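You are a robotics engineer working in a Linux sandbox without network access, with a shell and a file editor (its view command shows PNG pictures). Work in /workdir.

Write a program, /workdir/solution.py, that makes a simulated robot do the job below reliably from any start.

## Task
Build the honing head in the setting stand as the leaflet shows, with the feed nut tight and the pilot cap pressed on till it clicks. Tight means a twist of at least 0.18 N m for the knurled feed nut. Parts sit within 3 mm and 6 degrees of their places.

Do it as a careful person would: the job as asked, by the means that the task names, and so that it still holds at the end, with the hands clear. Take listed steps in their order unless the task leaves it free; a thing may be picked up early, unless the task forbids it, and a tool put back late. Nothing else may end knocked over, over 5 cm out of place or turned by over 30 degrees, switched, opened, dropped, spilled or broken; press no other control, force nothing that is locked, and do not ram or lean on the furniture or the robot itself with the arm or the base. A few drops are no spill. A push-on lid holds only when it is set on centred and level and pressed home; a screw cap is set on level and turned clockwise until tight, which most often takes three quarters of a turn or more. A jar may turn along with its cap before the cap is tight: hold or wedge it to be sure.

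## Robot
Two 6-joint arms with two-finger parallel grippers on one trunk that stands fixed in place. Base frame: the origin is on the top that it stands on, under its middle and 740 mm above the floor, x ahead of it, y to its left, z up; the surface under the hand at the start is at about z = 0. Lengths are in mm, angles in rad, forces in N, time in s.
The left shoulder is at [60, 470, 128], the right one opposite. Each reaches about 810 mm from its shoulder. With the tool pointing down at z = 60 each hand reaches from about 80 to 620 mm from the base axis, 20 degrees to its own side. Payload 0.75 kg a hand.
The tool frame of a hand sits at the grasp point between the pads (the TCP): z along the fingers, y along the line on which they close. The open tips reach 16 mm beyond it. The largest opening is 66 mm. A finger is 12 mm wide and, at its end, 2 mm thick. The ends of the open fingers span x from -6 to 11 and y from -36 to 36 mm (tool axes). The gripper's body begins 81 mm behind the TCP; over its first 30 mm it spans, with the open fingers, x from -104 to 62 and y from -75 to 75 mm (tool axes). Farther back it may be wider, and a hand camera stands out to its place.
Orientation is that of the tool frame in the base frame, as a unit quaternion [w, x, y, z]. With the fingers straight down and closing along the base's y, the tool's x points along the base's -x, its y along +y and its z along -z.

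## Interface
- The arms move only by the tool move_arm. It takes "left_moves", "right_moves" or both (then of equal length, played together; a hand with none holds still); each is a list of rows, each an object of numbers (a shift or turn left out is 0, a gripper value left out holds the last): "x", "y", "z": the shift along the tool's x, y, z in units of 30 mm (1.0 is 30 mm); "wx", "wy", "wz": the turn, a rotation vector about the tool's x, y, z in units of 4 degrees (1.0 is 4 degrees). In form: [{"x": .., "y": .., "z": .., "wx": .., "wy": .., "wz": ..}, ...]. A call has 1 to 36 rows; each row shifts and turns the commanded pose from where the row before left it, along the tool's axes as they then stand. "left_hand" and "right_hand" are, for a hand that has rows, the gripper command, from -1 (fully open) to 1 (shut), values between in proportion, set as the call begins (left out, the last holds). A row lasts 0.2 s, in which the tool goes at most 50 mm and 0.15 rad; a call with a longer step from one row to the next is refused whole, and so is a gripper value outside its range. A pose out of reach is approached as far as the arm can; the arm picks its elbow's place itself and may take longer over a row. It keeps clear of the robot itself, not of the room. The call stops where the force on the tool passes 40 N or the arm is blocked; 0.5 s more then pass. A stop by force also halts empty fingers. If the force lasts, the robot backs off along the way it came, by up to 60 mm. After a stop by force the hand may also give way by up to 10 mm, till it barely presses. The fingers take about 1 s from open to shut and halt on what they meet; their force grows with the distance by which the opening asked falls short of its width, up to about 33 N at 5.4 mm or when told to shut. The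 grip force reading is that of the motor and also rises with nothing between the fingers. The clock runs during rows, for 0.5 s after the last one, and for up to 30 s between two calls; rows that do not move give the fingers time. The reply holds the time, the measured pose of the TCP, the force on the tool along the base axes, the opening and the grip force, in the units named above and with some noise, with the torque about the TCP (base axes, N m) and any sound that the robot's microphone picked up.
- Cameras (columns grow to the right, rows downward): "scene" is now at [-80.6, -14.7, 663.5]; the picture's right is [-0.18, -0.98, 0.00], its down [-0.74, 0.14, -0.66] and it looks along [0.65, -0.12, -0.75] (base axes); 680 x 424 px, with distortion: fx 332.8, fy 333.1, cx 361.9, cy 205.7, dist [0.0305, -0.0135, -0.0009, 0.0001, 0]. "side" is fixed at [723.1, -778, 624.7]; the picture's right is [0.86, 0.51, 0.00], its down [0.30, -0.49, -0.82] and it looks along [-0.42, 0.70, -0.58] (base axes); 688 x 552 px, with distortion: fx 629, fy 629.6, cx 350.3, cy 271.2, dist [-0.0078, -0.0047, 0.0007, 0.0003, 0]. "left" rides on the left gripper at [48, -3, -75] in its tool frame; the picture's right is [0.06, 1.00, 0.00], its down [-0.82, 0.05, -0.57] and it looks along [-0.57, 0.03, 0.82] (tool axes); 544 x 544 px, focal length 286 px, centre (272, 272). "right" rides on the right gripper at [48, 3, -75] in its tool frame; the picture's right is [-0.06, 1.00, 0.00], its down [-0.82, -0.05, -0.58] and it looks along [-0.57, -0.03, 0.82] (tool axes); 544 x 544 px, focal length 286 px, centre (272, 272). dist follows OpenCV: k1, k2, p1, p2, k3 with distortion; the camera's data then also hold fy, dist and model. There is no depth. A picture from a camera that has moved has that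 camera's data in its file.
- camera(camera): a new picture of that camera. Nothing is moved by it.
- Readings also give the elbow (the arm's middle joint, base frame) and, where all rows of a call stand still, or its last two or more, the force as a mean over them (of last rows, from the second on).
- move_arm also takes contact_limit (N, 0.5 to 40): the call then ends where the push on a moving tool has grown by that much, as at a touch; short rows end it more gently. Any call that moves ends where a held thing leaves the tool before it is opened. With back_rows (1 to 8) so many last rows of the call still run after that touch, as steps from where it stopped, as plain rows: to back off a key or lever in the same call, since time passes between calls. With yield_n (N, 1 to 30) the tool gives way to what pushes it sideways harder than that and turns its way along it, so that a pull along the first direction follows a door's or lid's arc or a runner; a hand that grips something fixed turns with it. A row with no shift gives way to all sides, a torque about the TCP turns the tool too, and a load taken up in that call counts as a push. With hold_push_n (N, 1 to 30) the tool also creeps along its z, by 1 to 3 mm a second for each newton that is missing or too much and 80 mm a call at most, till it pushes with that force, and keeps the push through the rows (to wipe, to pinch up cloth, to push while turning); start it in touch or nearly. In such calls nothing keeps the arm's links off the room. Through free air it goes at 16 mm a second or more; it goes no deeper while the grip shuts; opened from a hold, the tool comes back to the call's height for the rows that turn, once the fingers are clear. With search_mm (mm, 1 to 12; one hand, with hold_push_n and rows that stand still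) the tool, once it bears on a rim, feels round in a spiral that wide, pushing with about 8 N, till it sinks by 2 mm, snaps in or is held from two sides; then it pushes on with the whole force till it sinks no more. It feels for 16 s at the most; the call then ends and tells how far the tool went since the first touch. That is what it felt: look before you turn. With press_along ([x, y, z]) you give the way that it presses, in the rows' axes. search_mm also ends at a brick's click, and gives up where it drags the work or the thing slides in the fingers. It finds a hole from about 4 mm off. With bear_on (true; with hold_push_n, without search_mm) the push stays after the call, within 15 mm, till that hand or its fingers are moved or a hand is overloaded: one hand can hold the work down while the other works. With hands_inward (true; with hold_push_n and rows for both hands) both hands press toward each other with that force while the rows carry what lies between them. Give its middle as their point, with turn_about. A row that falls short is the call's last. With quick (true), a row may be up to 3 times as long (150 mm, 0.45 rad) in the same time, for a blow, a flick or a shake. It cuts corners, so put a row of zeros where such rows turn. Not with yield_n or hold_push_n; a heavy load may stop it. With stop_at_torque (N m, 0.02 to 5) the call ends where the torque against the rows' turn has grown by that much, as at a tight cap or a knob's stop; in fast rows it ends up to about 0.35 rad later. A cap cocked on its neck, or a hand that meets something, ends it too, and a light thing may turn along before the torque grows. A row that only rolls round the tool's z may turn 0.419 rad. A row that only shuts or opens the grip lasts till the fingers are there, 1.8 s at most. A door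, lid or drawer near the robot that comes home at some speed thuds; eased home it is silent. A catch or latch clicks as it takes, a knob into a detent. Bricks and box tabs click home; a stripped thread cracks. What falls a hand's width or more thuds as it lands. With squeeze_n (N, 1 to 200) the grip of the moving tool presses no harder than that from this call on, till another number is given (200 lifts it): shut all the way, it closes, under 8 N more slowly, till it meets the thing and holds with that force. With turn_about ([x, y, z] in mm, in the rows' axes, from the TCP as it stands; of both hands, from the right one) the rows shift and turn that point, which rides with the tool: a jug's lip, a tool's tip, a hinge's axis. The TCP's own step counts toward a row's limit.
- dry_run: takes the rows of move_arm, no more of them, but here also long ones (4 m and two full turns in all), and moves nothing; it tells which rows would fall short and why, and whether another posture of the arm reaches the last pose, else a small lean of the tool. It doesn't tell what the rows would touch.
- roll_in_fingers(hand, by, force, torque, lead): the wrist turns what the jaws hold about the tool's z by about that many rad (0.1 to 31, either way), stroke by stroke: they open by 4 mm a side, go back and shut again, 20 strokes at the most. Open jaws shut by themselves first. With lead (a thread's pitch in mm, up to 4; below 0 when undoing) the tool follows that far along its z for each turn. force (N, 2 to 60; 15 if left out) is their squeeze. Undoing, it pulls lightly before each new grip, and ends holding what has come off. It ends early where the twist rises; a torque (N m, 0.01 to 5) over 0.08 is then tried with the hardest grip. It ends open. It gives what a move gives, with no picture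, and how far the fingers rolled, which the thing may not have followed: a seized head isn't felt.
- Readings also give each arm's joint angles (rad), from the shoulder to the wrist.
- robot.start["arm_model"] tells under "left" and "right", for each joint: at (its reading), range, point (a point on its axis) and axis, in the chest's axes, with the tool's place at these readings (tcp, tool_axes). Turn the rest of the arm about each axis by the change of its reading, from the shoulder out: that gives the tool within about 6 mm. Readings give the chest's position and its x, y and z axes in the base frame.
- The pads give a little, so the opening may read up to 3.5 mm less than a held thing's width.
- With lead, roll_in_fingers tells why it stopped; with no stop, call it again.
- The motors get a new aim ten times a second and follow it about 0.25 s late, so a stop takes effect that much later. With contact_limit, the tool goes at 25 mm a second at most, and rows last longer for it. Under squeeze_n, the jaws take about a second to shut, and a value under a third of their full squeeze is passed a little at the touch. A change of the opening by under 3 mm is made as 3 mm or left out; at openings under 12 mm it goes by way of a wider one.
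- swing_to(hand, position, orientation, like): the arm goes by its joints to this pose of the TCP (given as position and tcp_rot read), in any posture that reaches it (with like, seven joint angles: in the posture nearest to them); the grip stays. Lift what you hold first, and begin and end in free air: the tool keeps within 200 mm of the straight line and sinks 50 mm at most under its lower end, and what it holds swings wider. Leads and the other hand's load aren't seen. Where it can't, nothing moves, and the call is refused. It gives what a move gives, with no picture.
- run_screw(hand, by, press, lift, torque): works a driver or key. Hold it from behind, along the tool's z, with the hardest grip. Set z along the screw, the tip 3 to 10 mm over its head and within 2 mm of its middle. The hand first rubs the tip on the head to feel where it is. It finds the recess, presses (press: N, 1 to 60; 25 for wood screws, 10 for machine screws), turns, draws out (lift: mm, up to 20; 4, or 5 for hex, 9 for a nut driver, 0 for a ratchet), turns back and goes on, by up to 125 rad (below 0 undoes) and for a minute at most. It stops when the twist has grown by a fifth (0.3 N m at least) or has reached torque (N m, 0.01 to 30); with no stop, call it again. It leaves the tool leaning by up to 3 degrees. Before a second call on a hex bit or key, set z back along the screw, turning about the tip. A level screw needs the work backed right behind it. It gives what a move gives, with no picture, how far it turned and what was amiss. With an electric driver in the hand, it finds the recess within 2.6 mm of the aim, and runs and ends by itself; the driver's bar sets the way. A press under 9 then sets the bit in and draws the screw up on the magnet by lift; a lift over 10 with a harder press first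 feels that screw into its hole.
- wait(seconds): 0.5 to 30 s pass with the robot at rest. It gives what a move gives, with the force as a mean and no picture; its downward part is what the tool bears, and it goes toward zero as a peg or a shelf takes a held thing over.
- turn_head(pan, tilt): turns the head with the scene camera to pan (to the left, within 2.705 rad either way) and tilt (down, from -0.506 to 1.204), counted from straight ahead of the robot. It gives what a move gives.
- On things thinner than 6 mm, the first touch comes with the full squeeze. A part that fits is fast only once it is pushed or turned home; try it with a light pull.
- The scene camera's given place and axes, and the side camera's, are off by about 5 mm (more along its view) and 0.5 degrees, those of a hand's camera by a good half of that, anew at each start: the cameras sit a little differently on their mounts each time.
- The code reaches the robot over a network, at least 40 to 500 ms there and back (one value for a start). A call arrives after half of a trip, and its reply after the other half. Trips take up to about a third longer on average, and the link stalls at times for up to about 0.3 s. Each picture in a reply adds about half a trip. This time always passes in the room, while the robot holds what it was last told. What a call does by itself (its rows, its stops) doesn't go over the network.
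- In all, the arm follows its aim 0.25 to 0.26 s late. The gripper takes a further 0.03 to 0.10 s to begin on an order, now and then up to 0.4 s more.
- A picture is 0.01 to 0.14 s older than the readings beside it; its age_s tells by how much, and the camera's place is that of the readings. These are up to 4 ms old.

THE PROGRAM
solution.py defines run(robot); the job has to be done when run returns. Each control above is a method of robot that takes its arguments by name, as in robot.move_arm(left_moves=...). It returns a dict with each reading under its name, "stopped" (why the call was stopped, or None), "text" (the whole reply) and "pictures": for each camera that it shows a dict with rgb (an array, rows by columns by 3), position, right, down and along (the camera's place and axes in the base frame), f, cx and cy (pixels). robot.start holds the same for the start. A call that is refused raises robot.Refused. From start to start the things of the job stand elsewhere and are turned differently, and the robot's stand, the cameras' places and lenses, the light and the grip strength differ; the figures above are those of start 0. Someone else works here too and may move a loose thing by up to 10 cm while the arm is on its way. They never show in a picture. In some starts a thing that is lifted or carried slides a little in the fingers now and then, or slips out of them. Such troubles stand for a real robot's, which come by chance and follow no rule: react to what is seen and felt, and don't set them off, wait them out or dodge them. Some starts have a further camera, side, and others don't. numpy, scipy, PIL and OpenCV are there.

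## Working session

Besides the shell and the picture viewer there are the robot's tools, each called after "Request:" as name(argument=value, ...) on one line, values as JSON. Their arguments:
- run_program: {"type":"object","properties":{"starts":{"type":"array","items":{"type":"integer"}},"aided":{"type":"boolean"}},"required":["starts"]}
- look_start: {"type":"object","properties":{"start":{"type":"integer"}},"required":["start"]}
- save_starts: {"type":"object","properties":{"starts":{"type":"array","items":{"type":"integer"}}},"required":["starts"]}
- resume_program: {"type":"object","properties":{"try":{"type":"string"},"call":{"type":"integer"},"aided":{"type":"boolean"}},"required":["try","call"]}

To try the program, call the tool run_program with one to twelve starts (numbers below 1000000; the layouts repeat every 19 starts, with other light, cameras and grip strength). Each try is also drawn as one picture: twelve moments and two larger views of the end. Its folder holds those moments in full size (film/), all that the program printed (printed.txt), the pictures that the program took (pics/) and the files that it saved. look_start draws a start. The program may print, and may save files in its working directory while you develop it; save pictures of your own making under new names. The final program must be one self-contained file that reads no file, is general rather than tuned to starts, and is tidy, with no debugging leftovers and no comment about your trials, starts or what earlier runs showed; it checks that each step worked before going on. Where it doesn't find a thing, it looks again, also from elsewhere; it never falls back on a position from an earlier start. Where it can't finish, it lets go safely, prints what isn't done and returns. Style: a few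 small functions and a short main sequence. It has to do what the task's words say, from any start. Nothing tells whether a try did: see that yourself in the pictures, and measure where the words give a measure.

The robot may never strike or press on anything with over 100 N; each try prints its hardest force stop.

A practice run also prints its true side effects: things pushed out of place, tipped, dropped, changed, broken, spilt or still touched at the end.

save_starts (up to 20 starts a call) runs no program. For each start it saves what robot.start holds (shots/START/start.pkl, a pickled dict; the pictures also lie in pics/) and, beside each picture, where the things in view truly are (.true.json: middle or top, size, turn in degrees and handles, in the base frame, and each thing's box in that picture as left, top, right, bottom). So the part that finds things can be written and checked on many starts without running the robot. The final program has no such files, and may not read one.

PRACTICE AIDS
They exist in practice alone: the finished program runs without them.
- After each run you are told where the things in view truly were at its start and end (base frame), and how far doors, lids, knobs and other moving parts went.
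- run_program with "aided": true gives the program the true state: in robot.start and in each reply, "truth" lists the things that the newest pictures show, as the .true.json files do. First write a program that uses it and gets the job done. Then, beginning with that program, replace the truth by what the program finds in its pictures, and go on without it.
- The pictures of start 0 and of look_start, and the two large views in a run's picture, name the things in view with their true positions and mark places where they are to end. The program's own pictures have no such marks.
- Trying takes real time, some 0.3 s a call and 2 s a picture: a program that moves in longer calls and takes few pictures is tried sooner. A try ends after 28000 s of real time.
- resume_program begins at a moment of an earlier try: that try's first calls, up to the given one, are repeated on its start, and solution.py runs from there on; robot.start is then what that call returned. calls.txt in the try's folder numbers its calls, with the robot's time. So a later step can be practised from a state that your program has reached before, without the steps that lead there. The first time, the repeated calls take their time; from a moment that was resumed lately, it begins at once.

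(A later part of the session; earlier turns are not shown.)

Request:
run_program(starts=[331,332,333,334,335,336,337,338,339,340,341,342])

```text
start 331: the program ran to its end; ended at 982 s after 573 calls; force stops 0; side effects: none; picture: runs/049_start331/film.png
truly, at the start (base frame, mm): head body middle [131.0, 72.0, 78.0], turned 38.0 degrees; honing stone middle [190.0, 265.0, 37.0], turned 180.0 degrees; honing stone middle [190.0, 215.0, 37.0], turned 180.0 degrees; honing stone middle [190.0, 165.0, 37.0], turned 180.0 degrees; honing stone middle [190.0, 115.0, 37.0], turned 180.0 degrees; expander cone middle [292.0, -113.0, 25.0], turned -63.0 degrees; retaining cup middle [89.0, -117.0, 8.0], turned 64.0 degrees; feed spring middle [77.0, -188.0, 9.0], turned 51.0 degrees; thrust washer middle [300.0, -350.0, 21.0], turned -90.0 degrees; knurled feed nut middle [-11.0, -86.0, 7.0], turned 140.0 degrees; pilot cap middle [381.0, -221.0, 9.0], turned 58.0 degrees; leaflet middle [537.0, 2.0, 133.0], turned -97.0 degrees
truly, at the end (base frame, mm): head body middle [220.0, -50.0, 94.0], turned 87.0 degrees; honing stone middle [238.0, -51.0, 79.0], turned -3.0 degrees; honing stone middle [219.0, -68.0, 79.0], turned -92.0 degrees; honing stone middle [202.0, -49.0, 79.0], turned 177.0 degrees; honing stone middle [221.0, -32.0, 79.0], turned 87.0 degrees; expander cone middle [220.0, -50.0, 95.0], turned -36.0 degrees; retaining cup middle [220.0, -50.0, 108.0], turned 32.0 degrees; feed spring middle [221.0, -50.0, 129.0], turned 32.0 degrees; thrust washer middle [220.0, -50.0, 141.0], turned -51.0 degrees; knurled feed nut middle [220.0, -50.0, 151.0], turned -60.0 degrees; pilot cap middle [220.0, -50.0, 172.0],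 turned 72.0 degrees
setting in the nut: it is not where it was seen
done

start 332: the program ran to its end; ended at 1004 s after 554 calls; force stops 0; side effects: none; picture: runs/049_start332/film.png
truly, at the start (base frame, mm): head body middle [278.0, -75.0, 78.0], turned -53.0 degrees; honing stone middle [340.0, 215.0, 37.0], turned -180.0 degrees; honing stone middle [340.0, 165.0, 37.0], turned -180.0 degrees; honing stone middle [340.0, 115.0, 37.0], turned -180.0 degrees; honing stone middle [340.0, 65.0, 37.0], turned -180.0 degrees; expander cone middle [336.0, -444.0, 25.0], turned 16.0 degrees; retaining cup middle [452.0, -70.0, 8.0], turned 14.0 degrees; feed spring middle [288.0, -148.0, 9.0], turned -79.0 degrees; thrust washer middle [450.0, -400.0, 21.0], turned -90.0 degrees; knurled feed nut middle [510.0, -255.0, 7.0], turned -22.0 degrees; pilot cap middle [280.0, -418.0, 9.0], turned 64.0 degrees; leaflet middle [666.0, -153.0, 133.0], turned -89.0 degrees
truly, at the end (base frame, mm): head body middle [370.0, -100.0, 94.0], turned -3.0 degrees; honing stone middle [370.0, -117.0, 79.0], turned -92.0 degrees; honing stone middle [388.0, -101.0, 79.0], turned -2.0 degrees; honing stone middle [371.0, -82.0, 79.0], turned 87.0 degrees; honing stone middle [352.0, -99.0, 79.0], turned 177.0 degrees; expander cone middle [370.0, -100.0, 95.0], turned 57.0 degrees; retaining cup middle [370.0, -101.0, 108.0], turned 72.0 degrees; feed spring middle [370.0, -100.0, 129.0], turned -111.0 degrees; thrust washer middle [370.0, -100.0, 141.0], turned -61.0 degrees; knurled feed nut middle [370.0, -100.0, 151.0], turned -48.0 degrees; pilot cap middle [371.0, -99.0, 173.0], turned 93.0 degrees
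done

start 333: the program ran to its end; ended at 928 s after 500 calls; force stops 0; side effects: none; picture: runs/049_start333/film.png
truly, at the start (base frame, mm): head body middle [362.0, 154.0, 78.0], turned -11.0 degrees; honing stone middle [290.0, 215.0, 37.0], turned 180.0 degrees; honing stone middle [290.0, 165.0, 37.0], turned 180.0 degrees; honing stone middle [290.0, 115.0, 37.0], turned 180.0 degrees; honing stone middle [290.0, 65.0, 37.0], turned 180.0 degrees; expander cone middle [384.0, -285.0, 31.0], turned -96.0 degrees; retaining cup middle [124.0, -44.0, 8.0], turned -30.0 degrees; feed spring middle [413.0, -192.0, 9.0], turned -51.0 degrees; thrust washer middle [403.0, -368.0, 9.0], turned -95.0 degrees; knurled feed nut middle [491.0, -415.0, 7.0], turned 175.0 degrees; pilot cap middle [195.0, -304.0, 9.0], turned -159.0 degrees; leaflet middle [648.0, 8.0, 133.0], turned -90.0 degrees
truly, at the end (base frame, mm): head body middle [320.0, -100.0, 94.0], turned -93.0 degrees; honing stone middle [319.0, -118.0, 79.0], turned -93.0 degrees; honing stone middle [321.0, -82.0, 79.0], turned 88.0 degrees; honing stone middle [302.0, -99.0, 79.0], turned 176.0 degrees; honing stone middle [338.0, -101.0, 79.0], turned -3.0 degrees; expander cone middle [320.0, -100.0, 95.0], turned -68.0 degrees; retaining cup middle [320.0, -100.0, 108.0], turned -63.0 degrees; feed spring middle [320.0, -101.0, 129.0], turned -40.0 degrees; thrust washer middle [320.0, -101.0, 141.0], turned -84.0 degrees; knurled feed nut middle [320.0, -100.0, 151.0], turned -158.0 degrees; pilot cap middle [320.0, -100.0, 172.0], turned -146.0 degrees
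done

start 334: the program ran to its end; ended at 807 s after 512 calls; force stops 0; side effects: none; picture: runs/049_start334/film.png
truly, at the start (base frame, mm): head body middle [76.0, -140.0, 78.0], turned 53.0 degrees; honing stone middle [190.0, 215.0, 37.0], turned 180.0 degrees; honing stone middle [190.0, 165.0, 37.0], turned 180.0 degrees; honing stone middle [190.0, 115.0, 37.0], turned 180.0 degrees; honing stone middle [190.0, 65.0, 37.0], turned 180.0 degrees; expander cone middle [188.0, -328.0, 25.0], turned 113.0 degrees; retaining cup middle [339.0, -28.0, 8.0], turned 131.0 degrees; feed spring middle [196.0, -170.0, 9.0], turned 79.0 degrees; thrust washer middle [300.0, -400.0, 21.0], turned -90.0 degrees; knurled feed nut middle [212.0, -255.0, 7.0], turned -83.0 degrees; pilot cap middle [150.0, -152.0, 9.0], turned -171.0 degrees; leaflet middle [531.0, -213.0, 133.0], turned -88.0 degrees
truly, at the end (base frame, mm): head body middle [220.0, -100.0, 94.0], turned 87.0 degrees; honing stone middle [219.0, -118.0, 79.0], turned -92.0 degrees; honing stone middle [203.0, -99.0, 79.0], turned 177.0 degrees; honing stone middle [221.0, -83.0, 79.0], turned 87.0 degrees; honing stone middle [237.0, -101.0, 79.0], turned -3.0 degrees; expander cone middle [220.0, -100.0, 95.0], turned 125.0 degrees; retaining cup middle [219.0, -100.0, 108.0], turned 129.0 degrees; feed spring middle [220.0, -100.0, 129.0], turned 45.0 degrees; thrust washer middle [220.0, -100.0, 141.0], turned -32.0 degrees; knurled feed nut middle [220.0, -100.0, 151.0], turned -85.0 degrees; pilot cap middle [220.0, -100.0, 172.0], turned 85.0 degrees; leaflet middle [531.0, -213.0, 133.0], turned -88.0 degrees
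done

start 335: the program ran to its end; ended at 968 s after 543 calls; force stops 0; side effects: none; picture: runs/049_start335/film.png
truly, at the start (base frame, mm): head body middle [58.0, 144.0, 78.0], turned 57.0 degrees; honing stone middle [240.0, 215.0, 37.0], turned 180.0 degrees; honing stone middle [240.0, 165.0, 37.0], turned 180.0 degrees; honing stone middle [240.0, 115.0, 37.0], turned 180.0 degrees; honing stone middle [240.0, 65.0, 37.0], turned 180.0 degrees; expander cone middle [432.0, -122.0, 25.0], turned 4.0 degrees; retaining cup middle [66.0, -274.0, 8.0], turned 7.0 degrees; feed spring middle [324.0, -206.0, 9.0], turned -47.0 degrees; thrust washer middle [348.0, -345.0, 17.0], turned -85.0 degrees; knurled feed nut middle [429.0, -251.0, 7.0], turned -113.0 degrees; pilot cap middle [233.0, -255.0, 9.0], turned 16.0 degrees; leaflet middle [612.0, -5.0, 133.0], turned -89.0 degrees
truly, at the end (base frame, mm): head body middle [270.0, -100.0, 94.0], turned 87.0 degrees; honing stone middle [269.0, -117.0, 79.0], turned -93.0 degrees; honing stone middle [270.0, -82.0, 79.0], turned 87.0 degrees; honing stone middle [252.0, -99.0, 79.0], turned 177.0 degrees; honing stone middle [287.0, -101.0, 79.0], turned -3.0 degrees; expander cone middle [269.0, -100.0, 95.0], turned 10.0 degrees; retaining cup middle [269.0, -100.0, 108.0], turned -41.0 degrees; feed spring middle [269.0, -100.0, 129.0], turned -37.0 degrees; thrust washer middle [269.0, -100.0, 141.0], turned 67.0 degrees; knurled feed nut middle [270.0, -100.0, 151.0], turned -121.0 degrees; pilot cap middle [270.0, -100.0, 172.0], turned 31.0 degrees
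done

start 336: the program ran to its end; ended at 911 s after 535 calls; force stops 0; side effects: none; picture: runs/049_start336/film.png
truly, at the start (base frame, mm): head body middle [90.0, 32.0, 78.0], turned 50.0 degrees; honing stone middle [240.0, 215.0, 37.0], turned 180.0 degrees; honing stone middle [240.0, 165.0, 37.0], turned 180.0 degrees; honing stone middle [240.0, 115.0, 37.0], turned 180.0 degrees; honing stone middle [240.0, 65.0, 37.0], turned 180.0 degrees; expander cone middle [321.0, -28.0, 25.0], turned -20.0 degrees; retaining cup middle [389.0, -103.0, 8.0], turned 30.0 degrees; feed spring middle [201.0, -43.0, 9.0], turned -160.0 degrees; thrust washer middle [351.0, -352.0, 15.0], turned -97.0 degrees; knurled feed nut middle [365.0, -177.0, 7.0], turned -178.0 degrees; pilot cap middle [259.0, -183.0, 9.0], turned 85.0 degrees; leaflet middle [597.0, -127.0, 133.0], turned -85.0 degrees
truly, at the end (base frame, mm): head body middle [270.0, -100.0, 94.0], turned 87.0 degrees; honing stone middle [269.0, -118.0, 79.0], turned -93.0 degrees; honing stone middle [271.0, -82.0, 79.0], turned 87.0 degrees; honing stone middle [252.0, -99.0, 79.0], turned 177.0 degrees; honing stone middle [287.0, -101.0, 79.0], turned -3.0 degrees; expander cone middle [270.0, -100.0, 95.0], turned -21.0 degrees; retaining cup middle [270.0, -100.0, 108.0], turned 38.0 degrees; feed spring middle [269.0, -100.0, 129.0], turned 74.0 degrees; thrust washer middle [269.0, -100.0, 141.0], turned 47.0 degrees; knurled feed nut middle [270.0, -100.0, 151.0], turned 167.0 degrees; pilot cap middle [270.0, -100.0, 172.0], turned -155.0 degrees
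done

start 337: the program ran to its end; ended at 909 s after 548 calls; force stops 0; side effects: none; picture: runs/049_start337/film.png
truly, at the start (base frame, mm): head body middle [462.0, 124.0, 21.0], turned -93.0 degrees; honing stone middle [190.0, 265.0, 37.0], turned -180.0 degrees; honing stone middle [190.0, 215.0, 37.0], turned -180.0 degrees; honing stone middle [190.0, 165.0, 37.0], turned -180.0 degrees; honing stone middle [190.0, 115.0, 37.0], turned -180.0 degrees; expander cone middle [232.0, -229.0, 25.0], turned -3.0 degrees; retaining cup middle [300.0, -61.0, 8.0], turned -128.0 degrees; feed spring middle [209.0, -306.0, 9.0], turned -88.0 degrees; thrust washer middle [304.0, -255.0, 9.0], turned -85.0 degrees; knurled feed nut middle [368.0, -159.0, 7.0], turned -86.0 degrees; pilot cap middle [104.0, -309.0, 9.0], turned -147.0 degrees; leaflet middle [547.0, -129.0, 133.0], turned -88.0 degrees
truly, at the end (base frame, mm): head body middle [220.0, -50.0, 94.0], turned 177.0 degrees; honing stone middle [219.0, -68.0, 79.0], turned -92.0 degrees; honing stone middle [238.0, -50.0, 79.0], turned -3.0 degrees; honing stone middle [221.0, -33.0, 79.0], turned 87.0 degrees; honing stone middle [202.0, -49.0, 79.0], turned 176.0 degrees; expander cone middle [220.0, -50.0, 95.0], turned -4.0 degrees; retaining cup middle [220.0, -49.0, 108.0], turned -84.0 degrees; feed spring middle [220.0, -51.0, 129.0], turned -59.0 degrees; thrust washer middle [219.0, -50.0, 141.0], turned -71.0 degrees; knurled feed nut middle [220.0, -50.0, 151.0], turned -93.0 degrees; pilot cap middle [220.0, -50.0, 172.0], turned -131.0 degrees
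done

start 338: the program ran to its end; ended at 1025 s after 658 calls; force stops 0; side effects: none; picture: runs/049_start338/film.png
truly, at the start (base frame, mm): head body middle [245.0, -125.0, 78.0], turned 54.0 degrees; honing stone middle [190.0, 265.0, 37.0], turned -180.0 degrees; honing stone middle [190.0, 215.0, 37.0], turned -180.0 degrees; honing stone middle [190.0, 165.0, 37.0], turned -180.0 degrees; honing stone middle [190.0, 115.0, 37.0], turned -180.0 degrees; expander cone middle [152.0, -78.0, 25.0], turned -40.0 degrees; retaining cup middle [525.0, -250.0, 8.0], turned 140.0 degrees; feed spring middle [178.0, -363.0, 9.0], turned 124.0 degrees; thrust washer middle [296.0, -328.0, 9.0], turned -89.0 degrees; knurled feed nut middle [427.0, -192.0, 7.0], turned -93.0 degrees; pilot cap middle [306.0, -149.0, 9.0], turned 71.0 degrees; leaflet middle [457.0, 78.0, 133.0], turned -83.0 degrees
truly, at the end (base frame, mm): head body middle [220.0, -50.0, 94.0], turned 87.0 degrees; honing stone middle [219.0, -67.0, 79.0], turned -92.0 degrees; honing stone middle [238.0, -51.0, 79.0], turned -2.0 degrees; honing stone middle [202.0, -49.0, 79.0], turned 177.0 degrees; honing stone middle [221.0, -33.0, 79.0], turned 87.0 degrees; expander cone middle [220.0, -50.0, 95.0], turned -133.0 degrees; retaining cup middle [220.0, -50.0, 108.0], turned 153.0 degrees; feed spring middle [220.0, -49.0, 129.0], turned 16.0 degrees; thrust washer middle [220.0, -50.0, 141.0], turned -77.0 degrees; knurled feed nut middle [220.0, -50.0, 151.0], turned -101.0 degrees; pilot cap middle [220.0, -50.0, 172.0], turned 87.0 degrees
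setting in the nut: stopped in row 6 (right hand): the held thing left the tool; the commanded pose is now the measured one
done

start 339: the program ran to its end; ended at 888 s after 509 calls; force stops 0; side effects: none; picture: runs/049_start339/film.png
truly, at the start (base frame, mm): head body middle [433.0, 20.0, 78.0], turned 67.0 degrees; honing stone middle [240.0, 265.0, 37.0], turned 180.0 degrees; honing stone middle [240.0, 215.0, 37.0], turned 180.0 degrees; honing stone middle [240.0, 165.0, 37.0], turned 180.0 degrees; honing stone middle [240.0, 115.0, 37.0], turned 180.0 degrees; expander cone middle [267.0, -346.0, 25.0], turned 142.0 degrees; retaining cup middle [243.0, -151.0, 8.0], turned 123.0 degrees; feed spring middle [178.0, -56.0, 9.0], turned 172.0 degrees; thrust washer middle [353.0, -334.0, 16.0], turned -94.0 degrees; knurled feed nut middle [207.0, -243.0, 7.0], turned 16.0 degrees; pilot cap middle [398.0, -227.0, 9.0], turned -76.0 degrees; leaflet middle [595.0, -31.0, 133.0], turned -93.0 degrees
truly, at the end (base frame, mm): head body middle [270.0, -50.0, 94.0], turned -3.0 degrees; honing stone middle [288.0, -51.0, 79.0], turned -2.0 degrees; honing stone middle [269.0, -68.0, 79.0], turned -92.0 degrees; honing stone middle [252.0, -49.0, 79.0], turned 177.0 degrees; honing stone middle [271.0, -33.0, 79.0], turned 87.0 degrees; expander cone middle [270.0, -50.0, 95.0], turned 168.0 degrees; retaining cup middle [270.0, -50.0, 108.0], turned 150.0 degrees; feed spring middle [269.0, -51.0, 129.0], turned 93.0 degrees; thrust washer middle [270.0, -51.0, 141.0], turned -119.0 degrees; knurled feed nut middle [270.0, -50.0, 151.0], turned 8.0 degrees; pilot cap middle [270.0, -50.0, 172.0], turned -44.0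 degrees
done

start 340: the program ran to its end; ended at 990 s after 747 calls; force stops 0; side effects: none; picture: runs/049_start340/film.png
truly, at the start (base frame, mm): head body middle [313.0, -173.0, 78.0], turned 67.0 degrees; honing stone middle [140.0, 215.0, 37.0], turned 180.0 degrees; honing stone middle [140.0, 165.0, 37.0], turned 180.0 degrees; honing stone middle [140.0, 115.0, 37.0], turned 180.0 degrees; honing stone middle [140.0, 65.0, 37.0], turned 180.0 degrees; expander cone middle [84.0, -5.0, 25.0], turned -100.0 degrees; retaining cup middle [154.0, -228.0, 8.0], turned 175.0 degrees; feed spring middle [197.0, -410.0, 9.0], turned -23.0 degrees; thrust washer middle [250.0, -400.0, 21.0], turned -90.0 degrees; knurled feed nut middle [37.0, -147.0, 7.0], turned 143.0 degrees; pilot cap middle [301.0, -358.0, 9.0], turned -7.0 degrees; leaflet middle [510.0, -129.0, 133.0], turned -92.0 degrees
truly, at the end (base frame, mm): head body middle [170.0, -100.0, 94.0], turned 87.0 degrees; honing stone middle [187.0, -101.0, 79.0], turned -3.0 degrees; honing stone middle [171.0, -83.0, 79.0], turned 87.0 degrees; honing stone middle [169.0, -118.0, 79.0], turned -93.0 degrees; honing stone middle [153.0, -99.0, 79.0], turned 177.0 degrees; expander cone middle [170.0, -100.0, 95.0], turned -26.0 degrees; retaining cup middle [171.0, -101.0, 108.0], turned 172.0 degrees; feed spring middle [169.0, -100.0, 129.0], turned 6.0 degrees; thrust washer middle [169.0, -100.0, 141.0], turned -31.0 degrees; knurled feed nut middle [170.0, -100.0, 151.0], turned 139.0 degrees; pilot cap middle [170.0, -100.0, 172.0], turned 37.0 degrees; leaflet middle [510.0, -129.0, 133.0], turned -92.0 degrees
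setting in the spring: it is not where it was seen
done

start 341: the program ran to its end; ended at 793 s after 528 calls; force stops 0; side effects: none; picture: runs/049_start341/film.png
truly, at the start (base frame, mm): head body middle [285.0, -12.0, 78.0], turned -89.0 degrees; honing stone middle [190.0, 265.0, 37.0], turned -180.0 degrees; honing stone middle [190.0, 215.0, 37.0], turned -180.0 degrees; honing stone middle [190.0, 165.0, 37.0], turned -180.0 degrees; honing stone middle [190.0, 115.0, 37.0], turned -180.0 degrees; expander cone middle [260.0, 46.0, 25.0], turned -66.0 degrees; retaining cup middle [66.0, -165.0, 8.0], turned -43.0 degrees; feed spring middle [325.0, -137.0, 9.0], turned 24.0 degrees; thrust washer middle [300.0, -350.0, 21.0], turned -90.0 degrees; knurled feed nut middle [348.0, -52.0, 7.0], turned 9.0 degrees; pilot cap middle [220.0, -285.0, 9.0], turned -96.0 degrees; leaflet middle [540.0, -47.0, 133.0], turned -92.0 degrees
truly, at the end (base frame, mm): head body middle [220.0, -50.0, 94.0], turned -93.0 degrees; honing stone middle [219.0, -67.0, 79.0], turned -93.0 degrees; honing stone middle [238.0, -51.0, 79.0], turned -1.0 degrees; honing stone middle [221.0, -32.0, 79.0], turned 87.0 degrees; honing stone middle [202.0, -49.0, 79.0], turned 177.0 degrees; expander cone middle [220.0, -50.0, 95.0], turned -70.0 degrees; retaining cup middle [220.0, -51.0, 108.0], turned -90.0 degrees; feed spring middle [220.0, -51.0, 129.0], turned 38.0 degrees; thrust washer middle [221.0, -50.0, 141.0], turned -49.0 degrees; knurled feed nut middle [220.0, -50.0, 151.0], turned 1.0 degrees; pilot cap middle [220.0, -50.0, 172.0], turned -67.0 degrees
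done

start 342: the program ran to its end; ended at 905 s after 540 calls; force stops 0; side effects: none; picture: runs/049_start342/film.png
truly, at the start (base frame, mm): head body middle [505.0, 241.0, 78.0], turned 127.0 degrees; honing stone middle [340.0, 215.0, 37.0], turned -180.0 degrees; honing stone middle [340.0, 165.0, 37.0], turned -180.0 degrees; honing stone middle [340.0, 115.0, 37.0], turned -180.0 degrees; honing stone middle [340.0, 65.0, 37.0], turned -180.0 degrees; expander cone middle [523.0, -49.0, 25.0], turned -18.0 degrees; retaining cup middle [201.0, -192.0, 8.0], turned 164.0 degrees; feed spring middle [207.0, -298.0, 9.0], turned 45.0 degrees; thrust washer middle [450.0, -400.0, 21.0], turned -90.0 degrees; knurled feed nut middle [275.0, -502.0, 7.0], turned 81.0 degrees; pilot cap middle [533.0, -90.0, 9.0], turned 147.0 degrees; leaflet middle [688.0, -165.0, 133.0], turned -96.0 degrees
truly, at the end (base frame, mm): head body middle [370.0, -100.0, 94.0], turned 87.0 degrees; honing stone middle [369.0, -117.0, 79.0], turned -93.0 degrees; honing stone middle [388.0, -100.0, 79.0], turned -3.0 degrees; honing stone middle [371.0, -82.0, 79.0], turned 87.0 degrees; honing stone middle [353.0, -99.0, 79.0], turned 177.0 degrees; expander cone middle [370.0, -100.0, 95.0], turned -18.0 degrees; retaining cup middle [370.0, -101.0, 108.0], turned 146.0 degrees; feed spring middle [369.0, -100.0, 129.0], turned 42.0 degrees; thrust washer middle [370.0, -99.0, 141.0], turned -48.0 degrees; knurled feed nut middle [370.0, -100.0, 151.0], turned 103.0 degrees; pilot cap middle [370.0, -100.0, 172.0], turned 162.0 degrees
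done
```

```bash
cd /workdir; cmp solution.py final_049.py && echo same; wc -l solution.py; ls runs | tail -15; ls runs/049_start338
```

```text
same
1998 solution.py
048_start207
048_start223
048_start242
049_start331
049_start332
049_start333
049_start334
049_start335
049_start336
049_start337
049_start338
049_start339
049_start340
049_start341
049_start342
calls.txt
film
film.png
pics
printed.txt
solution.py
```

View /workdir/runs/049_start338/film.png

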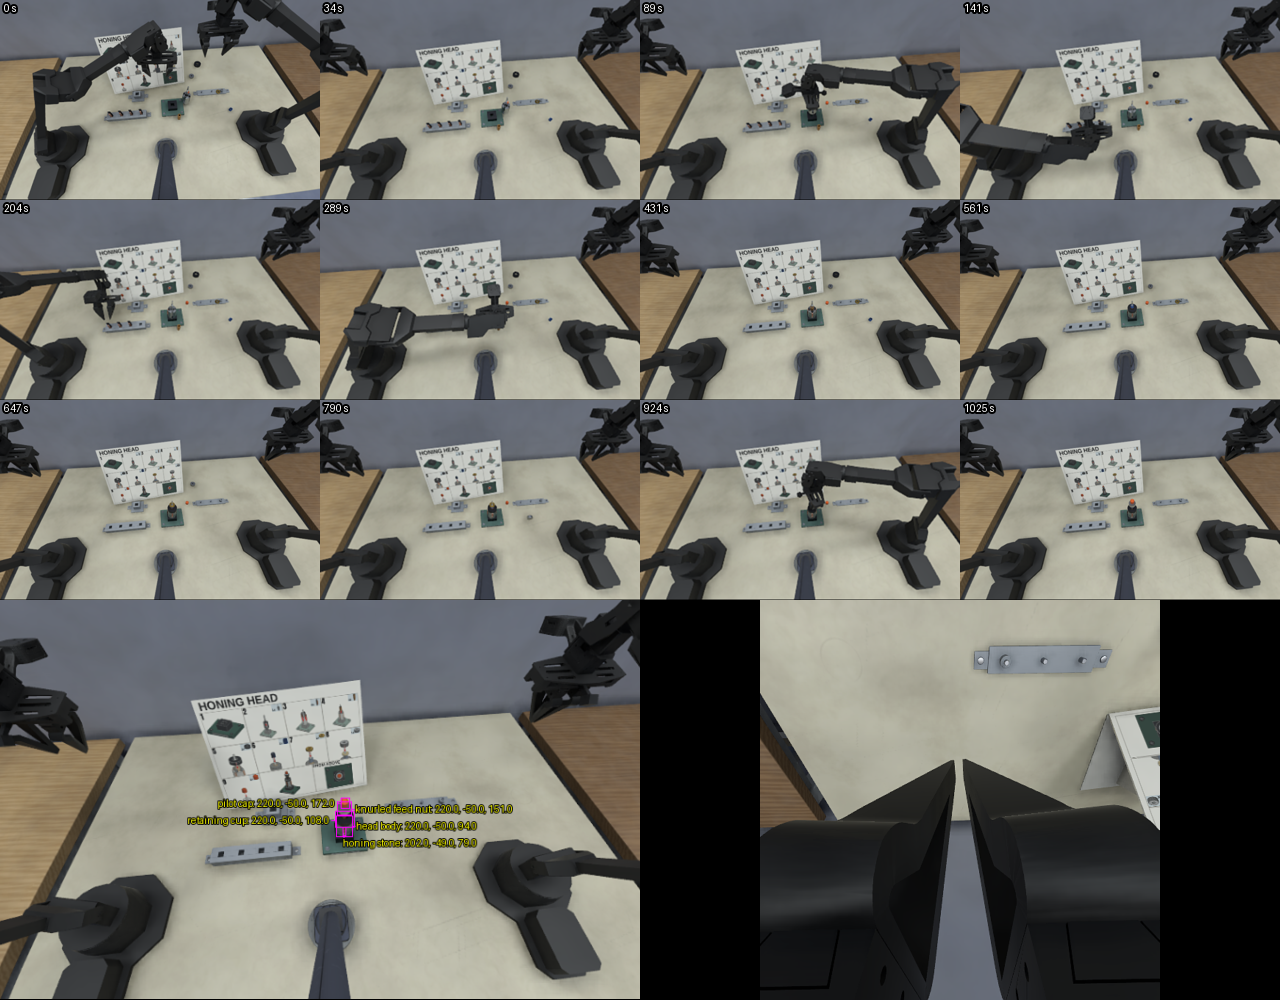

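Request:
run_program(starts=[343,344,345,346,347,348,349,350,351,352,353,354])

```text
start 343: the program ran to its end; ended at 801 s after 547 calls; force stops 0; side effects: none; picture: runs/050_start343/film.png
truly, at the start (base frame, mm): head body middle [193.0, 107.0, 78.0], turned 30.0 degrees; honing stone middle [240.0, 215.0, 37.0], turned 180.0 degrees; honing stone middle [240.0, 165.0, 37.0], turned 180.0 degrees; honing stone middle [240.0, 115.0, 37.0], turned 180.0 degrees; honing stone middle [240.0, 65.0, 37.0], turned 180.0 degrees; expander cone middle [235.0, -248.0, 25.0], turned 168.0 degrees; retaining cup middle [203.0, -517.0, 8.0], turned -85.0 degrees; feed spring middle [443.0, -166.0, 9.0], turned -167.0 degrees; thrust washer middle [350.0, -400.0, 21.0], turned -90.0 degrees; knurled feed nut middle [380.0, -31.0, 7.0], turned 164.0 degrees; pilot cap middle [308.0, -214.0, 9.0], turned -18.0 degrees; leaflet middle [584.0, -62.0, 133.0], turned -88.0 degrees
truly, at the end (base frame, mm): head body middle [270.0, -100.0, 94.0], turned -3.0 degrees; honing stone middle [288.0, -101.0, 79.0], turned -4.0 degrees; honing stone middle [269.0, -118.0, 79.0], turned -93.0 degrees; honing stone middle [271.0, -82.0, 79.0], turned 87.0 degrees; honing stone middle [252.0, -99.0, 79.0], turned 179.0 degrees; expander cone middle [270.0, -100.0, 95.0], turned 162.0 degrees; retaining cup middle [269.0, -100.0, 108.0], turned -27.0 degrees; feed spring middle [270.0, -99.0, 129.0], turned -164.0 degrees; thrust washer middle [270.0, -100.0, 141.0], turned -47.0 degrees; knurled feed nut middle [270.0, -100.0, 151.0], turned 161.0 degrees; pilot cap middle [270.0, -100.0, 172.0], turned -3.0 degrees
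setting in the nut: it is not where it was seen
done

start 344: the program ran to its end; ended at 802 s after 743 calls; force stops 0; side effects: none; picture: runs/050_start344/film.png
truly, at the start (base frame, mm): head body middle [126.0, 300.0, 78.0], turned -11.0 degrees; honing stone middle [190.0, 265.0, 37.0], turned 180.0 degrees; honing stone middle [190.0, 215.0, 37.0], turned 180.0 degrees; honing stone middle [190.0, 165.0, 37.0], turned 180.0 degrees; honing stone middle [190.0, 115.0, 37.0], turned 180.0 degrees; expander cone middle [78.0, -70.0, 25.0], turned -31.0 degrees; retaining cup middle [188.0, -344.0, 8.0], turned -163.0 degrees; feed spring middle [225.0, -166.0, 9.0], turned 53.0 degrees; thrust washer middle [300.0, -350.0, 21.0], turned -90.0 degrees; knurled feed nut middle [357.0, -282.0, 7.0], turned -20.0 degrees; pilot cap middle [4.0, -237.0, 9.0], turned 8.0 degrees; leaflet middle [528.0, -55.0, 133.0], turned -85.0 degrees
truly, at the end (base frame, mm): head body middle [220.0, -50.0, 94.0], turned -93.0 degrees; honing stone middle [219.0, -68.0, 79.0], turned -93.0 degrees; honing stone middle [238.0, -51.0, 79.0], turned -3.0 degrees; honing stone middle [221.0, -33.0, 79.0], turned 87.0 degrees; honing stone middle [202.0, -49.0, 79.0], turned 177.0 degrees; expander cone middle [220.0, -50.0, 95.0], turned -66.0 degrees; retaining cup middle [220.0, -49.0, 108.0], turned -165.0 degrees; feed spring middle [220.0, -49.0, 129.0], turned 50.0 degrees; thrust washer middle [220.0, -49.0, 141.0], turned -64.0 degrees; knurled feed nut middle [220.0, -50.0, 151.0], turned -8.0 degrees; pilot cap middle [220.0, -50.0, 172.0], turned -37.0 degrees
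done

start 345: the program ran to its end; ended at 837 s after 524 calls; force stops 0; side effects: none; picture: runs/050_start345/film.png
truly, at the start (base frame, mm): head body middle [315.0, 79.0, 78.0], turned -14.0 degrees; honing stone middle [240.0, 165.0, 37.0], turned 180.0 degrees; honing stone middle [240.0, 115.0, 37.0], turned 180.0 degrees; honing stone middle [240.0, 65.0, 37.0], turned 180.0 degrees; honing stone middle [240.0, 15.0, 37.0], turned 180.0 degrees; expander cone middle [198.0, -90.0, 25.0], turned 9.0 degrees; retaining cup middle [309.0, -52.0, 8.0], turned 174.0 degrees; feed spring middle [185.0, -411.0, 9.0], turned 163.0 degrees; thrust washer middle [350.0, -450.0, 21.0], turned -90.0 degrees; knurled feed nut middle [192.0, -148.0, 7.0], turned 176.0 degrees; pilot cap middle [285.0, -461.0, 9.0], turned 17.0 degrees; leaflet middle [554.0, -249.0, 133.0], turned -91.0 degrees
truly, at the end (base frame, mm): head body middle [270.0, -150.0, 94.0], turned -3.0 degrees; honing stone middle [269.0, -168.0, 79.0], turned -93.0 degrees; honing stone middle [271.0, -132.0, 79.0], turned 87.0 degrees; honing stone middle [252.0, -149.0, 79.0], turned 177.0 degrees; honing stone middle [287.0, -151.0, 79.0], turned -3.0 degrees; expander cone middle [270.0, -150.0, 95.0], turned -9.0 degrees; retaining cup middle [269.0, -151.0, 108.0], turned 155.0 degrees; feed spring middle [269.0, -150.0, 129.0], turned -172.0 degrees; thrust washer middle [270.0, -150.0, 141.0], turned -36.0 degrees; knurled feed nut middle [270.0, -150.0, 151.0], turned 79.0 degrees; pilot cap middle [270.0, -150.0, 172.0], turned 75.0 degrees; leaflet middle [554.0, -249.0, 133.0], turned -91.0 degrees
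done

start 346: the program ran to its end; ended at 814 s after 604 calls; force stops 0; side effects: none; picture: runs/050_start346/film.png
truly, at the start (base frame, mm): head body middle [96.0, -14.0, 78.0], turned -129.0 degrees; honing stone middle [190.0, 265.0, 37.0], turned 180.0 degrees; honing stone middle [190.0, 215.0, 37.0], turned 180.0 degrees; honing stone middle [190.0, 165.0, 37.0], turned 180.0 degrees; honing stone middle [190.0, 115.0, 37.0], turned 180.0 degrees; expander cone middle [49.0, -351.0, 25.0], turned -1.0 degrees; retaining cup middle [292.0, 27.0, 8.0], turned -114.0 degrees; feed spring middle [161.0, -79.0, 9.0], turned 65.0 degrees; thrust washer middle [300.0, -350.0, 21.0], turned -90.0 degrees; knurled feed nut middle [233.0, -373.0, 7.0], turned 135.0 degrees; pilot cap middle [154.0, -150.0, 9.0], turned 46.0 degrees; leaflet middle [483.0, -57.0, 133.0], turned -87.0 degrees
truly, at the end (base frame, mm): head body middle [220.0, -50.0, 94.0], turned -93.0 degrees; honing stone middle [237.0, -51.0, 79.0], turned -3.0 degrees; honing stone middle [219.0, -68.0, 79.0], turned -93.0 degrees; honing stone middle [221.0, -32.0, 79.0], turned 87.0 degrees; honing stone middle [202.0, -49.0, 79.0], turned 177.0 degrees; expander cone middle [220.0, -50.0, 95.0], turned 54.0 degrees; retaining cup middle [220.0, -51.0, 108.0], turned -133.0 degrees; feed spring middle [219.0, -50.0, 129.0], turned -6.0 degrees; thrust washer middle [219.0, -50.0, 141.0], turned -49.0 degrees; knurled feed nut middle [220.0, -50.0, 151.0], turned 157.0 degrees; pilot cap middle [220.0, -50.0, 172.0], turned 30.0 degrees
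done

start 347: the program ran to its end; ended at 800 s after 512 calls; force stops 0; side effects: none; picture: runs/050_start347/film.png
truly, at the start (base frame, mm): head body middle [307.0, -78.0, 78.0], turned -124.0 degrees; honing stone middle [190.0, 265.0, 37.0], turned 180.0 degrees; honing stone middle [190.0, 215.0, 37.0], turned 180.0 degrees; honing stone middle [190.0, 165.0, 37.0], turned 180.0 degrees; honing stone middle [190.0, 115.0, 37.0], turned 180.0 degrees; expander cone middle [366.0, -74.0, 25.0], turned 166.0 degrees; retaining cup middle [101.0, -150.0, 8.0], turned 19.0 degrees; feed spring middle [364.0, -35.0, 9.0], turned 174.0 degrees; thrust washer middle [301.0, -290.0, 16.0], turned -90.0 degrees; knurled feed nut middle [41.0, -217.0, 7.0], turned -67.0 degrees; pilot cap middle [372.0, -196.0, 9.0], turned -164.0 degrees; leaflet middle [539.0, -82.0, 133.0], turned -95.0 degrees
truly, at the end (base frame, mm): head body middle [220.0, -50.0, 94.0], turned -93.0 degrees; honing stone middle [219.0, -68.0, 79.0], turned -93.0 degrees; honing stone middle [237.0, -51.0, 79.0], turned -3.0 degrees; honing stone middle [221.0, -32.0, 79.0], turned 87.0 degrees; honing stone middle [203.0, -49.0, 79.0], turned 177.0 degrees; expander cone middle [220.0, -50.0, 95.0], turned -168.0 degrees; retaining cup middle [220.0, -51.0, 108.0], turned -11.0 degrees; feed spring middle [220.0, -50.0, 129.0], turned -173.0 degrees; thrust washer middle [220.0, -50.0, 141.0], turned -10.0 degrees; knurled feed nut middle [220.0, -50.0, 151.0], turned -129.0 degrees; pilot cap middle [220.0, -50.0, 172.0], turned -150.0 degrees
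done

start 348: the program ran to its end; ended at 990 s after 512 calls; force stops 0; side effects: none; picture: runs/050_start348/film.png
truly, at the start (base frame, mm): head body middle [200.0, 167.0, 78.0], turned 166.0 degrees; honing stone middle [290.0, 215.0, 37.0], turned 180.0 degrees; honing stone middle [290.0, 165.0, 37.0], turned 180.0 degrees; honing stone middle [290.0, 115.0, 37.0], turned 180.0 degrees; honing stone middle [290.0, 65.0, 37.0], turned 180.0 degrees; expander cone middle [361.0, -22.0, 25.0], turned 8.0 degrees; retaining cup middle [325.0, -194.0, 8.0], turned 35.0 degrees; feed spring middle [469.0, -240.0, 9.0], turned -51.0 degrees; thrust washer middle [400.0, -400.0, 21.0], turned -90.0 degrees; knurled feed nut middle [256.0, -269.0, 7.0], turned -27.0 degrees; pilot cap middle [349.0, -487.0, 9.0], turned 98.0 degrees; leaflet middle [639.0, 19.0, 133.0], turned -96.0 degrees
truly, at the end (base frame, mm): head body middle [320.0, -100.0, 94.0], turned 177.0 degrees; honing stone middle [320.0, -118.0, 79.0], turned -93.0 degrees; honing stone middle [302.0, -99.0, 79.0], turned 177.0 degrees; honing stone middle [321.0, -82.0, 79.0], turned 86.0 degrees; honing stone middle [338.0, -101.0, 79.0], turned -3.0 degrees; expander cone middle [320.0, -100.0, 95.0], turned 5.0 degrees; retaining cup middle [320.0, -101.0, 108.0], turned -57.0 degrees; feed spring middle [320.0, -100.0, 129.0], turned -39.0 degrees; thrust washer middle [320.0, -99.0, 141.0], turned -47.0 degrees; knurled feed nut middle [320.0, -100.0, 151.0], turned -33.0 degrees; pilot cap middle [320.0, -100.0, 172.0], turned 158.0 degrees
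done

start 349: the program ran to its end; ended at 889 s after 586 calls; force stops 0; side effects: none; picture: runs/050_start349/film.png
truly, at the start (base frame, mm): head body middle [242.0, 136.0, 78.0], turned -26.0 degrees; honing stone middle [340.0, 215.0, 37.0], turned -180.0 degrees; honing stone middle [340.0, 165.0, 37.0], turned -180.0 degrees; honing stone middle [340.0, 115.0, 37.0], turned -180.0 degrees; honing stone middle [340.0, 65.0, 37.0], turned -180.0 degrees; expander cone middle [304.0, -224.0, 25.0], turned 0.0 degrees; retaining cup middle [168.0, -127.0, 8.0], turned 48.0 degrees; feed spring middle [383.0, -8.0, 9.0], turned -107.0 degrees; thrust washer middle [450.0, -400.0, 21.0], turned -90.0 degrees; knurled feed nut middle [165.0, -362.0, 7.0], turned 88.0 degrees; pilot cap middle [486.0, -132.0, 9.0], turned -171.0 degrees; leaflet middle [678.0, 21.0, 133.0], turned -92.0 degrees
truly, at the end (base frame, mm): head body middle [370.0, -100.0, 94.0], turned -3.0 degrees; honing stone middle [369.0, -117.0, 79.0], turned -93.0 degrees; honing stone middle [388.0, -100.0, 79.0], turned -3.0 degrees; honing stone middle [371.0, -83.0, 79.0], turned 87.0 degrees; honing stone middle [353.0, -99.0, 79.0], turned 177.0 degrees; expander cone middle [370.0, -100.0, 95.0], turned -3.0 degrees; retaining cup middle [370.0, -100.0, 108.0], turned 19.0 degrees; feed spring middle [371.0, -100.0, 129.0], turned -122.0 degrees; thrust washer middle [370.0, -100.0, 141.0], turned -63.0 degrees; knurled feed nut middle [370.0, -100.0, 151.0], turned 11.0 degrees; pilot cap middle [370.0, -100.0, 172.0], turned -157.0 degrees
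done

start 350: the program ran to its end; ended at 775 s after 530 calls; force stops 0; side effects: none; picture: runs/050_start350/film.png
truly, at the start (base frame, mm): head body middle [131.0, 72.0, 78.0], turned 38.0 degrees; honing stone middle [190.0, 265.0, 37.0], turned -180.0 degrees; honing stone middle [190.0, 215.0, 37.0], turned -180.0 degrees; honing stone middle [190.0, 165.0, 37.0], turned -180.0 degrees; honing stone middle [190.0, 115.0, 37.0], turned -180.0 degrees; expander cone middle [292.0, -113.0, 25.0], turned -63.0 degrees; retaining cup middle [89.0, -117.0, 8.0], turned 64.0 degrees; feed spring middle [78.0, -188.0, 9.0], turned 51.0 degrees; thrust washer middle [300.0, -350.0, 21.0], turned -90.0 degrees; knurled feed nut middle [-11.0, -86.0, 7.0], turned 140.0 degrees; pilot cap middle [381.0, -220.0, 9.0], turned 58.0 degrees; leaflet middle [537.0, 3.0, 133.0], turned -97.0 degrees
truly, at the end (base frame, mm): head body middle [220.0, -50.0, 94.0], turned 87.0 degrees; honing stone middle [219.0, -68.0, 79.0], turned -93.0 degrees; honing stone middle [238.0, -51.0, 79.0], turned -2.0 degrees; honing stone middle [202.0, -49.0, 79.0], turned 177.0 degrees; honing stone middle [221.0, -32.0, 79.0], turned 88.0 degrees; expander cone middle [220.0, -50.0, 95.0], turned -35.0 degrees; retaining cup middle [220.0, -51.0, 108.0], turned 17.0 degrees; feed spring middle [220.0, -50.0, 129.0], turned 34.0 degrees; thrust washer middle [220.0, -50.0, 141.0], turned -64.0 degrees; knurled feed nut middle [220.0, -50.0, 151.0], turned -110.0 degrees; pilot cap middle [220.0, -50.0, 172.0], turned 74.0 degrees
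done

start 351: the program ran to its end; ended at 924 s after 609 calls; force stops 0; side effects: none; picture: runs/050_start351/film.png
truly, at the start (base frame, mm): head body middle [278.0, -75.0, 78.0], turned -53.0 degrees; honing stone middle [340.0, 215.0, 37.0], turned 180.0 degrees; honing stone middle [340.0, 165.0, 37.0], turned 180.0 degrees; honing stone middle [340.0, 115.0, 37.0], turned 180.0 degrees; honing stone middle [340.0, 65.0, 37.0], turned 180.0 degrees; expander cone middle [336.0, -444.0, 25.0], turned 16.0 degrees; retaining cup middle [451.0, -70.0, 8.0], turned 14.0 degrees; feed spring middle [288.0, -148.0, 9.0], turned -79.0 degrees; thrust washer middle [450.0, -400.0, 21.0], turned -90.0 degrees; knurled feed nut middle [510.0, -255.0, 7.0], turned -22.0 degrees; pilot cap middle [280.0, -418.0, 9.0], turned 64.0 degrees; leaflet middle [666.0, -153.0, 133.0], turned -89.0 degrees
truly, at the end (base frame, mm): head body middle [370.0, -100.0, 94.0], turned -3.0 degrees; honing stone middle [369.0, -118.0, 79.0], turned -93.0 degrees; honing stone middle [388.0, -101.0, 79.0], turned -5.0 degrees; honing stone middle [371.0, -83.0, 79.0], turned 87.0 degrees; honing stone middle [352.0, -99.0, 79.0], turned 177.0 degrees; expander cone middle [370.0, -100.0, 95.0], turned -115.0 degrees; retaining cup middle [370.0, -100.0, 108.0], turned 70.0 degrees; feed spring middle [370.0, -100.0, 129.0], turned -126.0 degrees; thrust washer middle [370.0, -100.0, 141.0], turned -62.0 degrees; knurled feed nut middle [370.0, -100.0, 151.0], turned -49.0 degrees; pilot cap middle [370.0, -100.0, 172.0], turned 95.0 degrees
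setting in the cone: stopped in row 3 (right hand): the held thing left the tool; the commanded pose is now the measured one
setting in the spring: it is not where it was seen
done

start 352: the program ran to its end; ended at 782 s after 517 calls; force stops 0; side effects: none; picture: runs/050_start352/film.png
truly, at the start (base frame, mm): head body middle [362.0, 154.0, 78.0], turned -11.0 degrees; honing stone middle [290.0, 215.0, 37.0], turned 180.0 degrees; honing stone middle [290.0, 165.0, 37.0], turned 180.0 degrees; honing stone middle [290.0, 115.0, 37.0], turned 180.0 degrees; honing stone middle [290.0, 65.0, 37.0], turned 180.0 degrees; expander cone middle [384.0, -285.0, 31.0], turned -96.0 degrees; retaining cup middle [124.0, -44.0, 8.0], turned -30.0 degrees; feed spring middle [413.0, -192.0, 9.0], turned -51.0 degrees; thrust washer middle [403.0, -368.0, 9.0], turned -95.0 degrees; knurled feed nut middle [491.0, -415.0, 7.0], turned 175.0 degrees; pilot cap middle [195.0, -304.0, 9.0], turned -159.0 degrees; leaflet middle [648.0, 8.0, 133.0], turned -90.0 degrees
truly, at the end (base frame, mm): head body middle [320.0, -100.0, 94.0], turned -93.0 degrees; honing stone middle [319.0, -118.0, 79.0], turned -94.0 degrees; honing stone middle [321.0, -82.0, 79.0], turned 85.0 degrees; honing stone middle [302.0, -99.0, 79.0], turned 177.0 degrees; honing stone middle [337.0, -101.0, 79.0], turned -2.0 degrees; expander cone middle [320.0, -100.0, 95.0], turned -68.0 degrees; retaining cup middle [320.0, -101.0, 108.0], turned -63.0 degrees; feed spring middle [320.0, -101.0, 129.0], turned -41.0 degrees; thrust washer middle [320.0, -100.0, 141.0], turned -69.0 degrees; knurled feed nut middle [320.0, -100.0, 151.0], turned -119.0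 degrees; pilot cap middle [320.0, -100.0, 172.0], turned -158.0 degrees
setting in the nut: it is not where it was seen
done

start 353: the program ran to its end; ended at 1009 s after 603 calls; force stops 0; side effects: none; picture: runs/050_start353/film.png
truly, at the start (base frame, mm): head body middle [76.0, -140.0, 78.0], turned 53.0 degrees; honing stone middle [190.0, 215.0, 37.0], turned 180.0 degrees; honing stone middle [190.0, 165.0, 37.0], turned 180.0 degrees; honing stone middle [190.0, 115.0, 37.0], turned 180.0 degrees; honing stone middle [190.0, 65.0, 37.0], turned 180.0 degrees; expander cone middle [188.0, -328.0, 25.0], turned 113.0 degrees; retaining cup middle [339.0, -28.0, 8.0], turned 131.0 degrees; feed spring middle [196.0, -170.0, 9.0], turned 79.0 degrees; thrust washer middle [300.0, -400.0, 21.0], turned -90.0 degrees; knurled feed nut middle [212.0, -255.0, 7.0], turned -83.0 degrees; pilot cap middle [150.0, -152.0, 9.0], turned -171.0 degrees; leaflet middle [531.0, -213.0, 133.0], turned -88.0 degrees
truly, at the end (base frame, mm): head body middle [220.0, -100.0, 94.0], turned 87.0 degrees; honing stone middle [219.0, -118.0, 79.0], turned -93.0 degrees; honing stone middle [202.0, -99.0, 79.0], turned 177.0 degrees; honing stone middle [221.0, -82.0, 79.0], turned 87.0 degrees; honing stone middle [238.0, -101.0, 79.0], turned -3.0 degrees; expander cone middle [220.0, -100.0, 95.0], turned 141.0 degrees; retaining cup middle [220.0, -101.0, 108.0], turned 142.0 degrees; feed spring middle [220.0, -100.0, 129.0], turned 44.0 degrees; thrust washer middle [220.0, -100.0, 141.0], turned -37.0 degrees; knurled feed nut middle [220.0, -100.0, 151.0], turned -91.0 degrees; pilot cap middle [220.0, -100.0, 173.0], turned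 84.0 degrees; leaflet middle [531.0, -213.0, 133.0], turned -88.0 degrees
setting in the stone: it has left the fingers
setting in the stone: it is not where it was seen
setting in the cap: it is not where it was seen
done

start 354: the program ran to its end; ended at 901 s after 505 calls; force stops 0; side effects: none; picture: runs/050_start354/film.png
truly, at the start (base frame, mm): head body middle [58.0, 144.0, 78.0], turned 57.0 degrees; honing stone middle [240.0, 215.0, 37.0], turned -180.0 degrees; honing stone middle [240.0, 165.0, 37.0], turned -180.0 degrees; honing stone middle [240.0, 115.0, 37.0], turned -180.0 degrees; honing stone middle [240.0, 65.0, 37.0], turned -180.0 degrees; expander cone middle [432.0, -122.0, 25.0], turned 4.0 degrees; retaining cup middle [66.0, -274.0, 8.0], turned 7.0 degrees; feed spring middle [324.0, -206.0, 9.0], turned -47.0 degrees; thrust washer middle [348.0, -345.0, 17.0], turned -85.0 degrees; knurled feed nut middle [429.0, -251.0, 7.0], turned -113.0 degrees; pilot cap middle [234.0, -255.0, 9.0], turned 16.0 degrees
truly, at the end (base frame, mm): head body middle [270.0, -100.0, 94.0], turned 87.0 degrees; honing stone middle [269.0, -118.0, 79.0], turned -93.0 degrees; honing stone middle [271.0, -82.0, 79.0], turned 87.0 degrees; honing stone middle [252.0, -99.0, 79.0], turned 177.0 degrees; honing stone middle [288.0, -101.0, 79.0], turned -3.0 degrees; expander cone middle [270.0, -100.0, 95.0], turned 19.0 degrees; retaining cup middle [269.0, -101.0, 108.0], turned -41.0 degrees; feed spring middle [270.0, -101.0, 129.0], turned -34.0 degrees; thrust washer middle [270.0, -100.0, 141.0], turned 69.0 degrees; knurled feed nut middle [270.0, -100.0, 151.0], turned -119.0 degrees; pilot cap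 middle [270.0, -100.0, 172.0], turned 32.0 degrees
done
```

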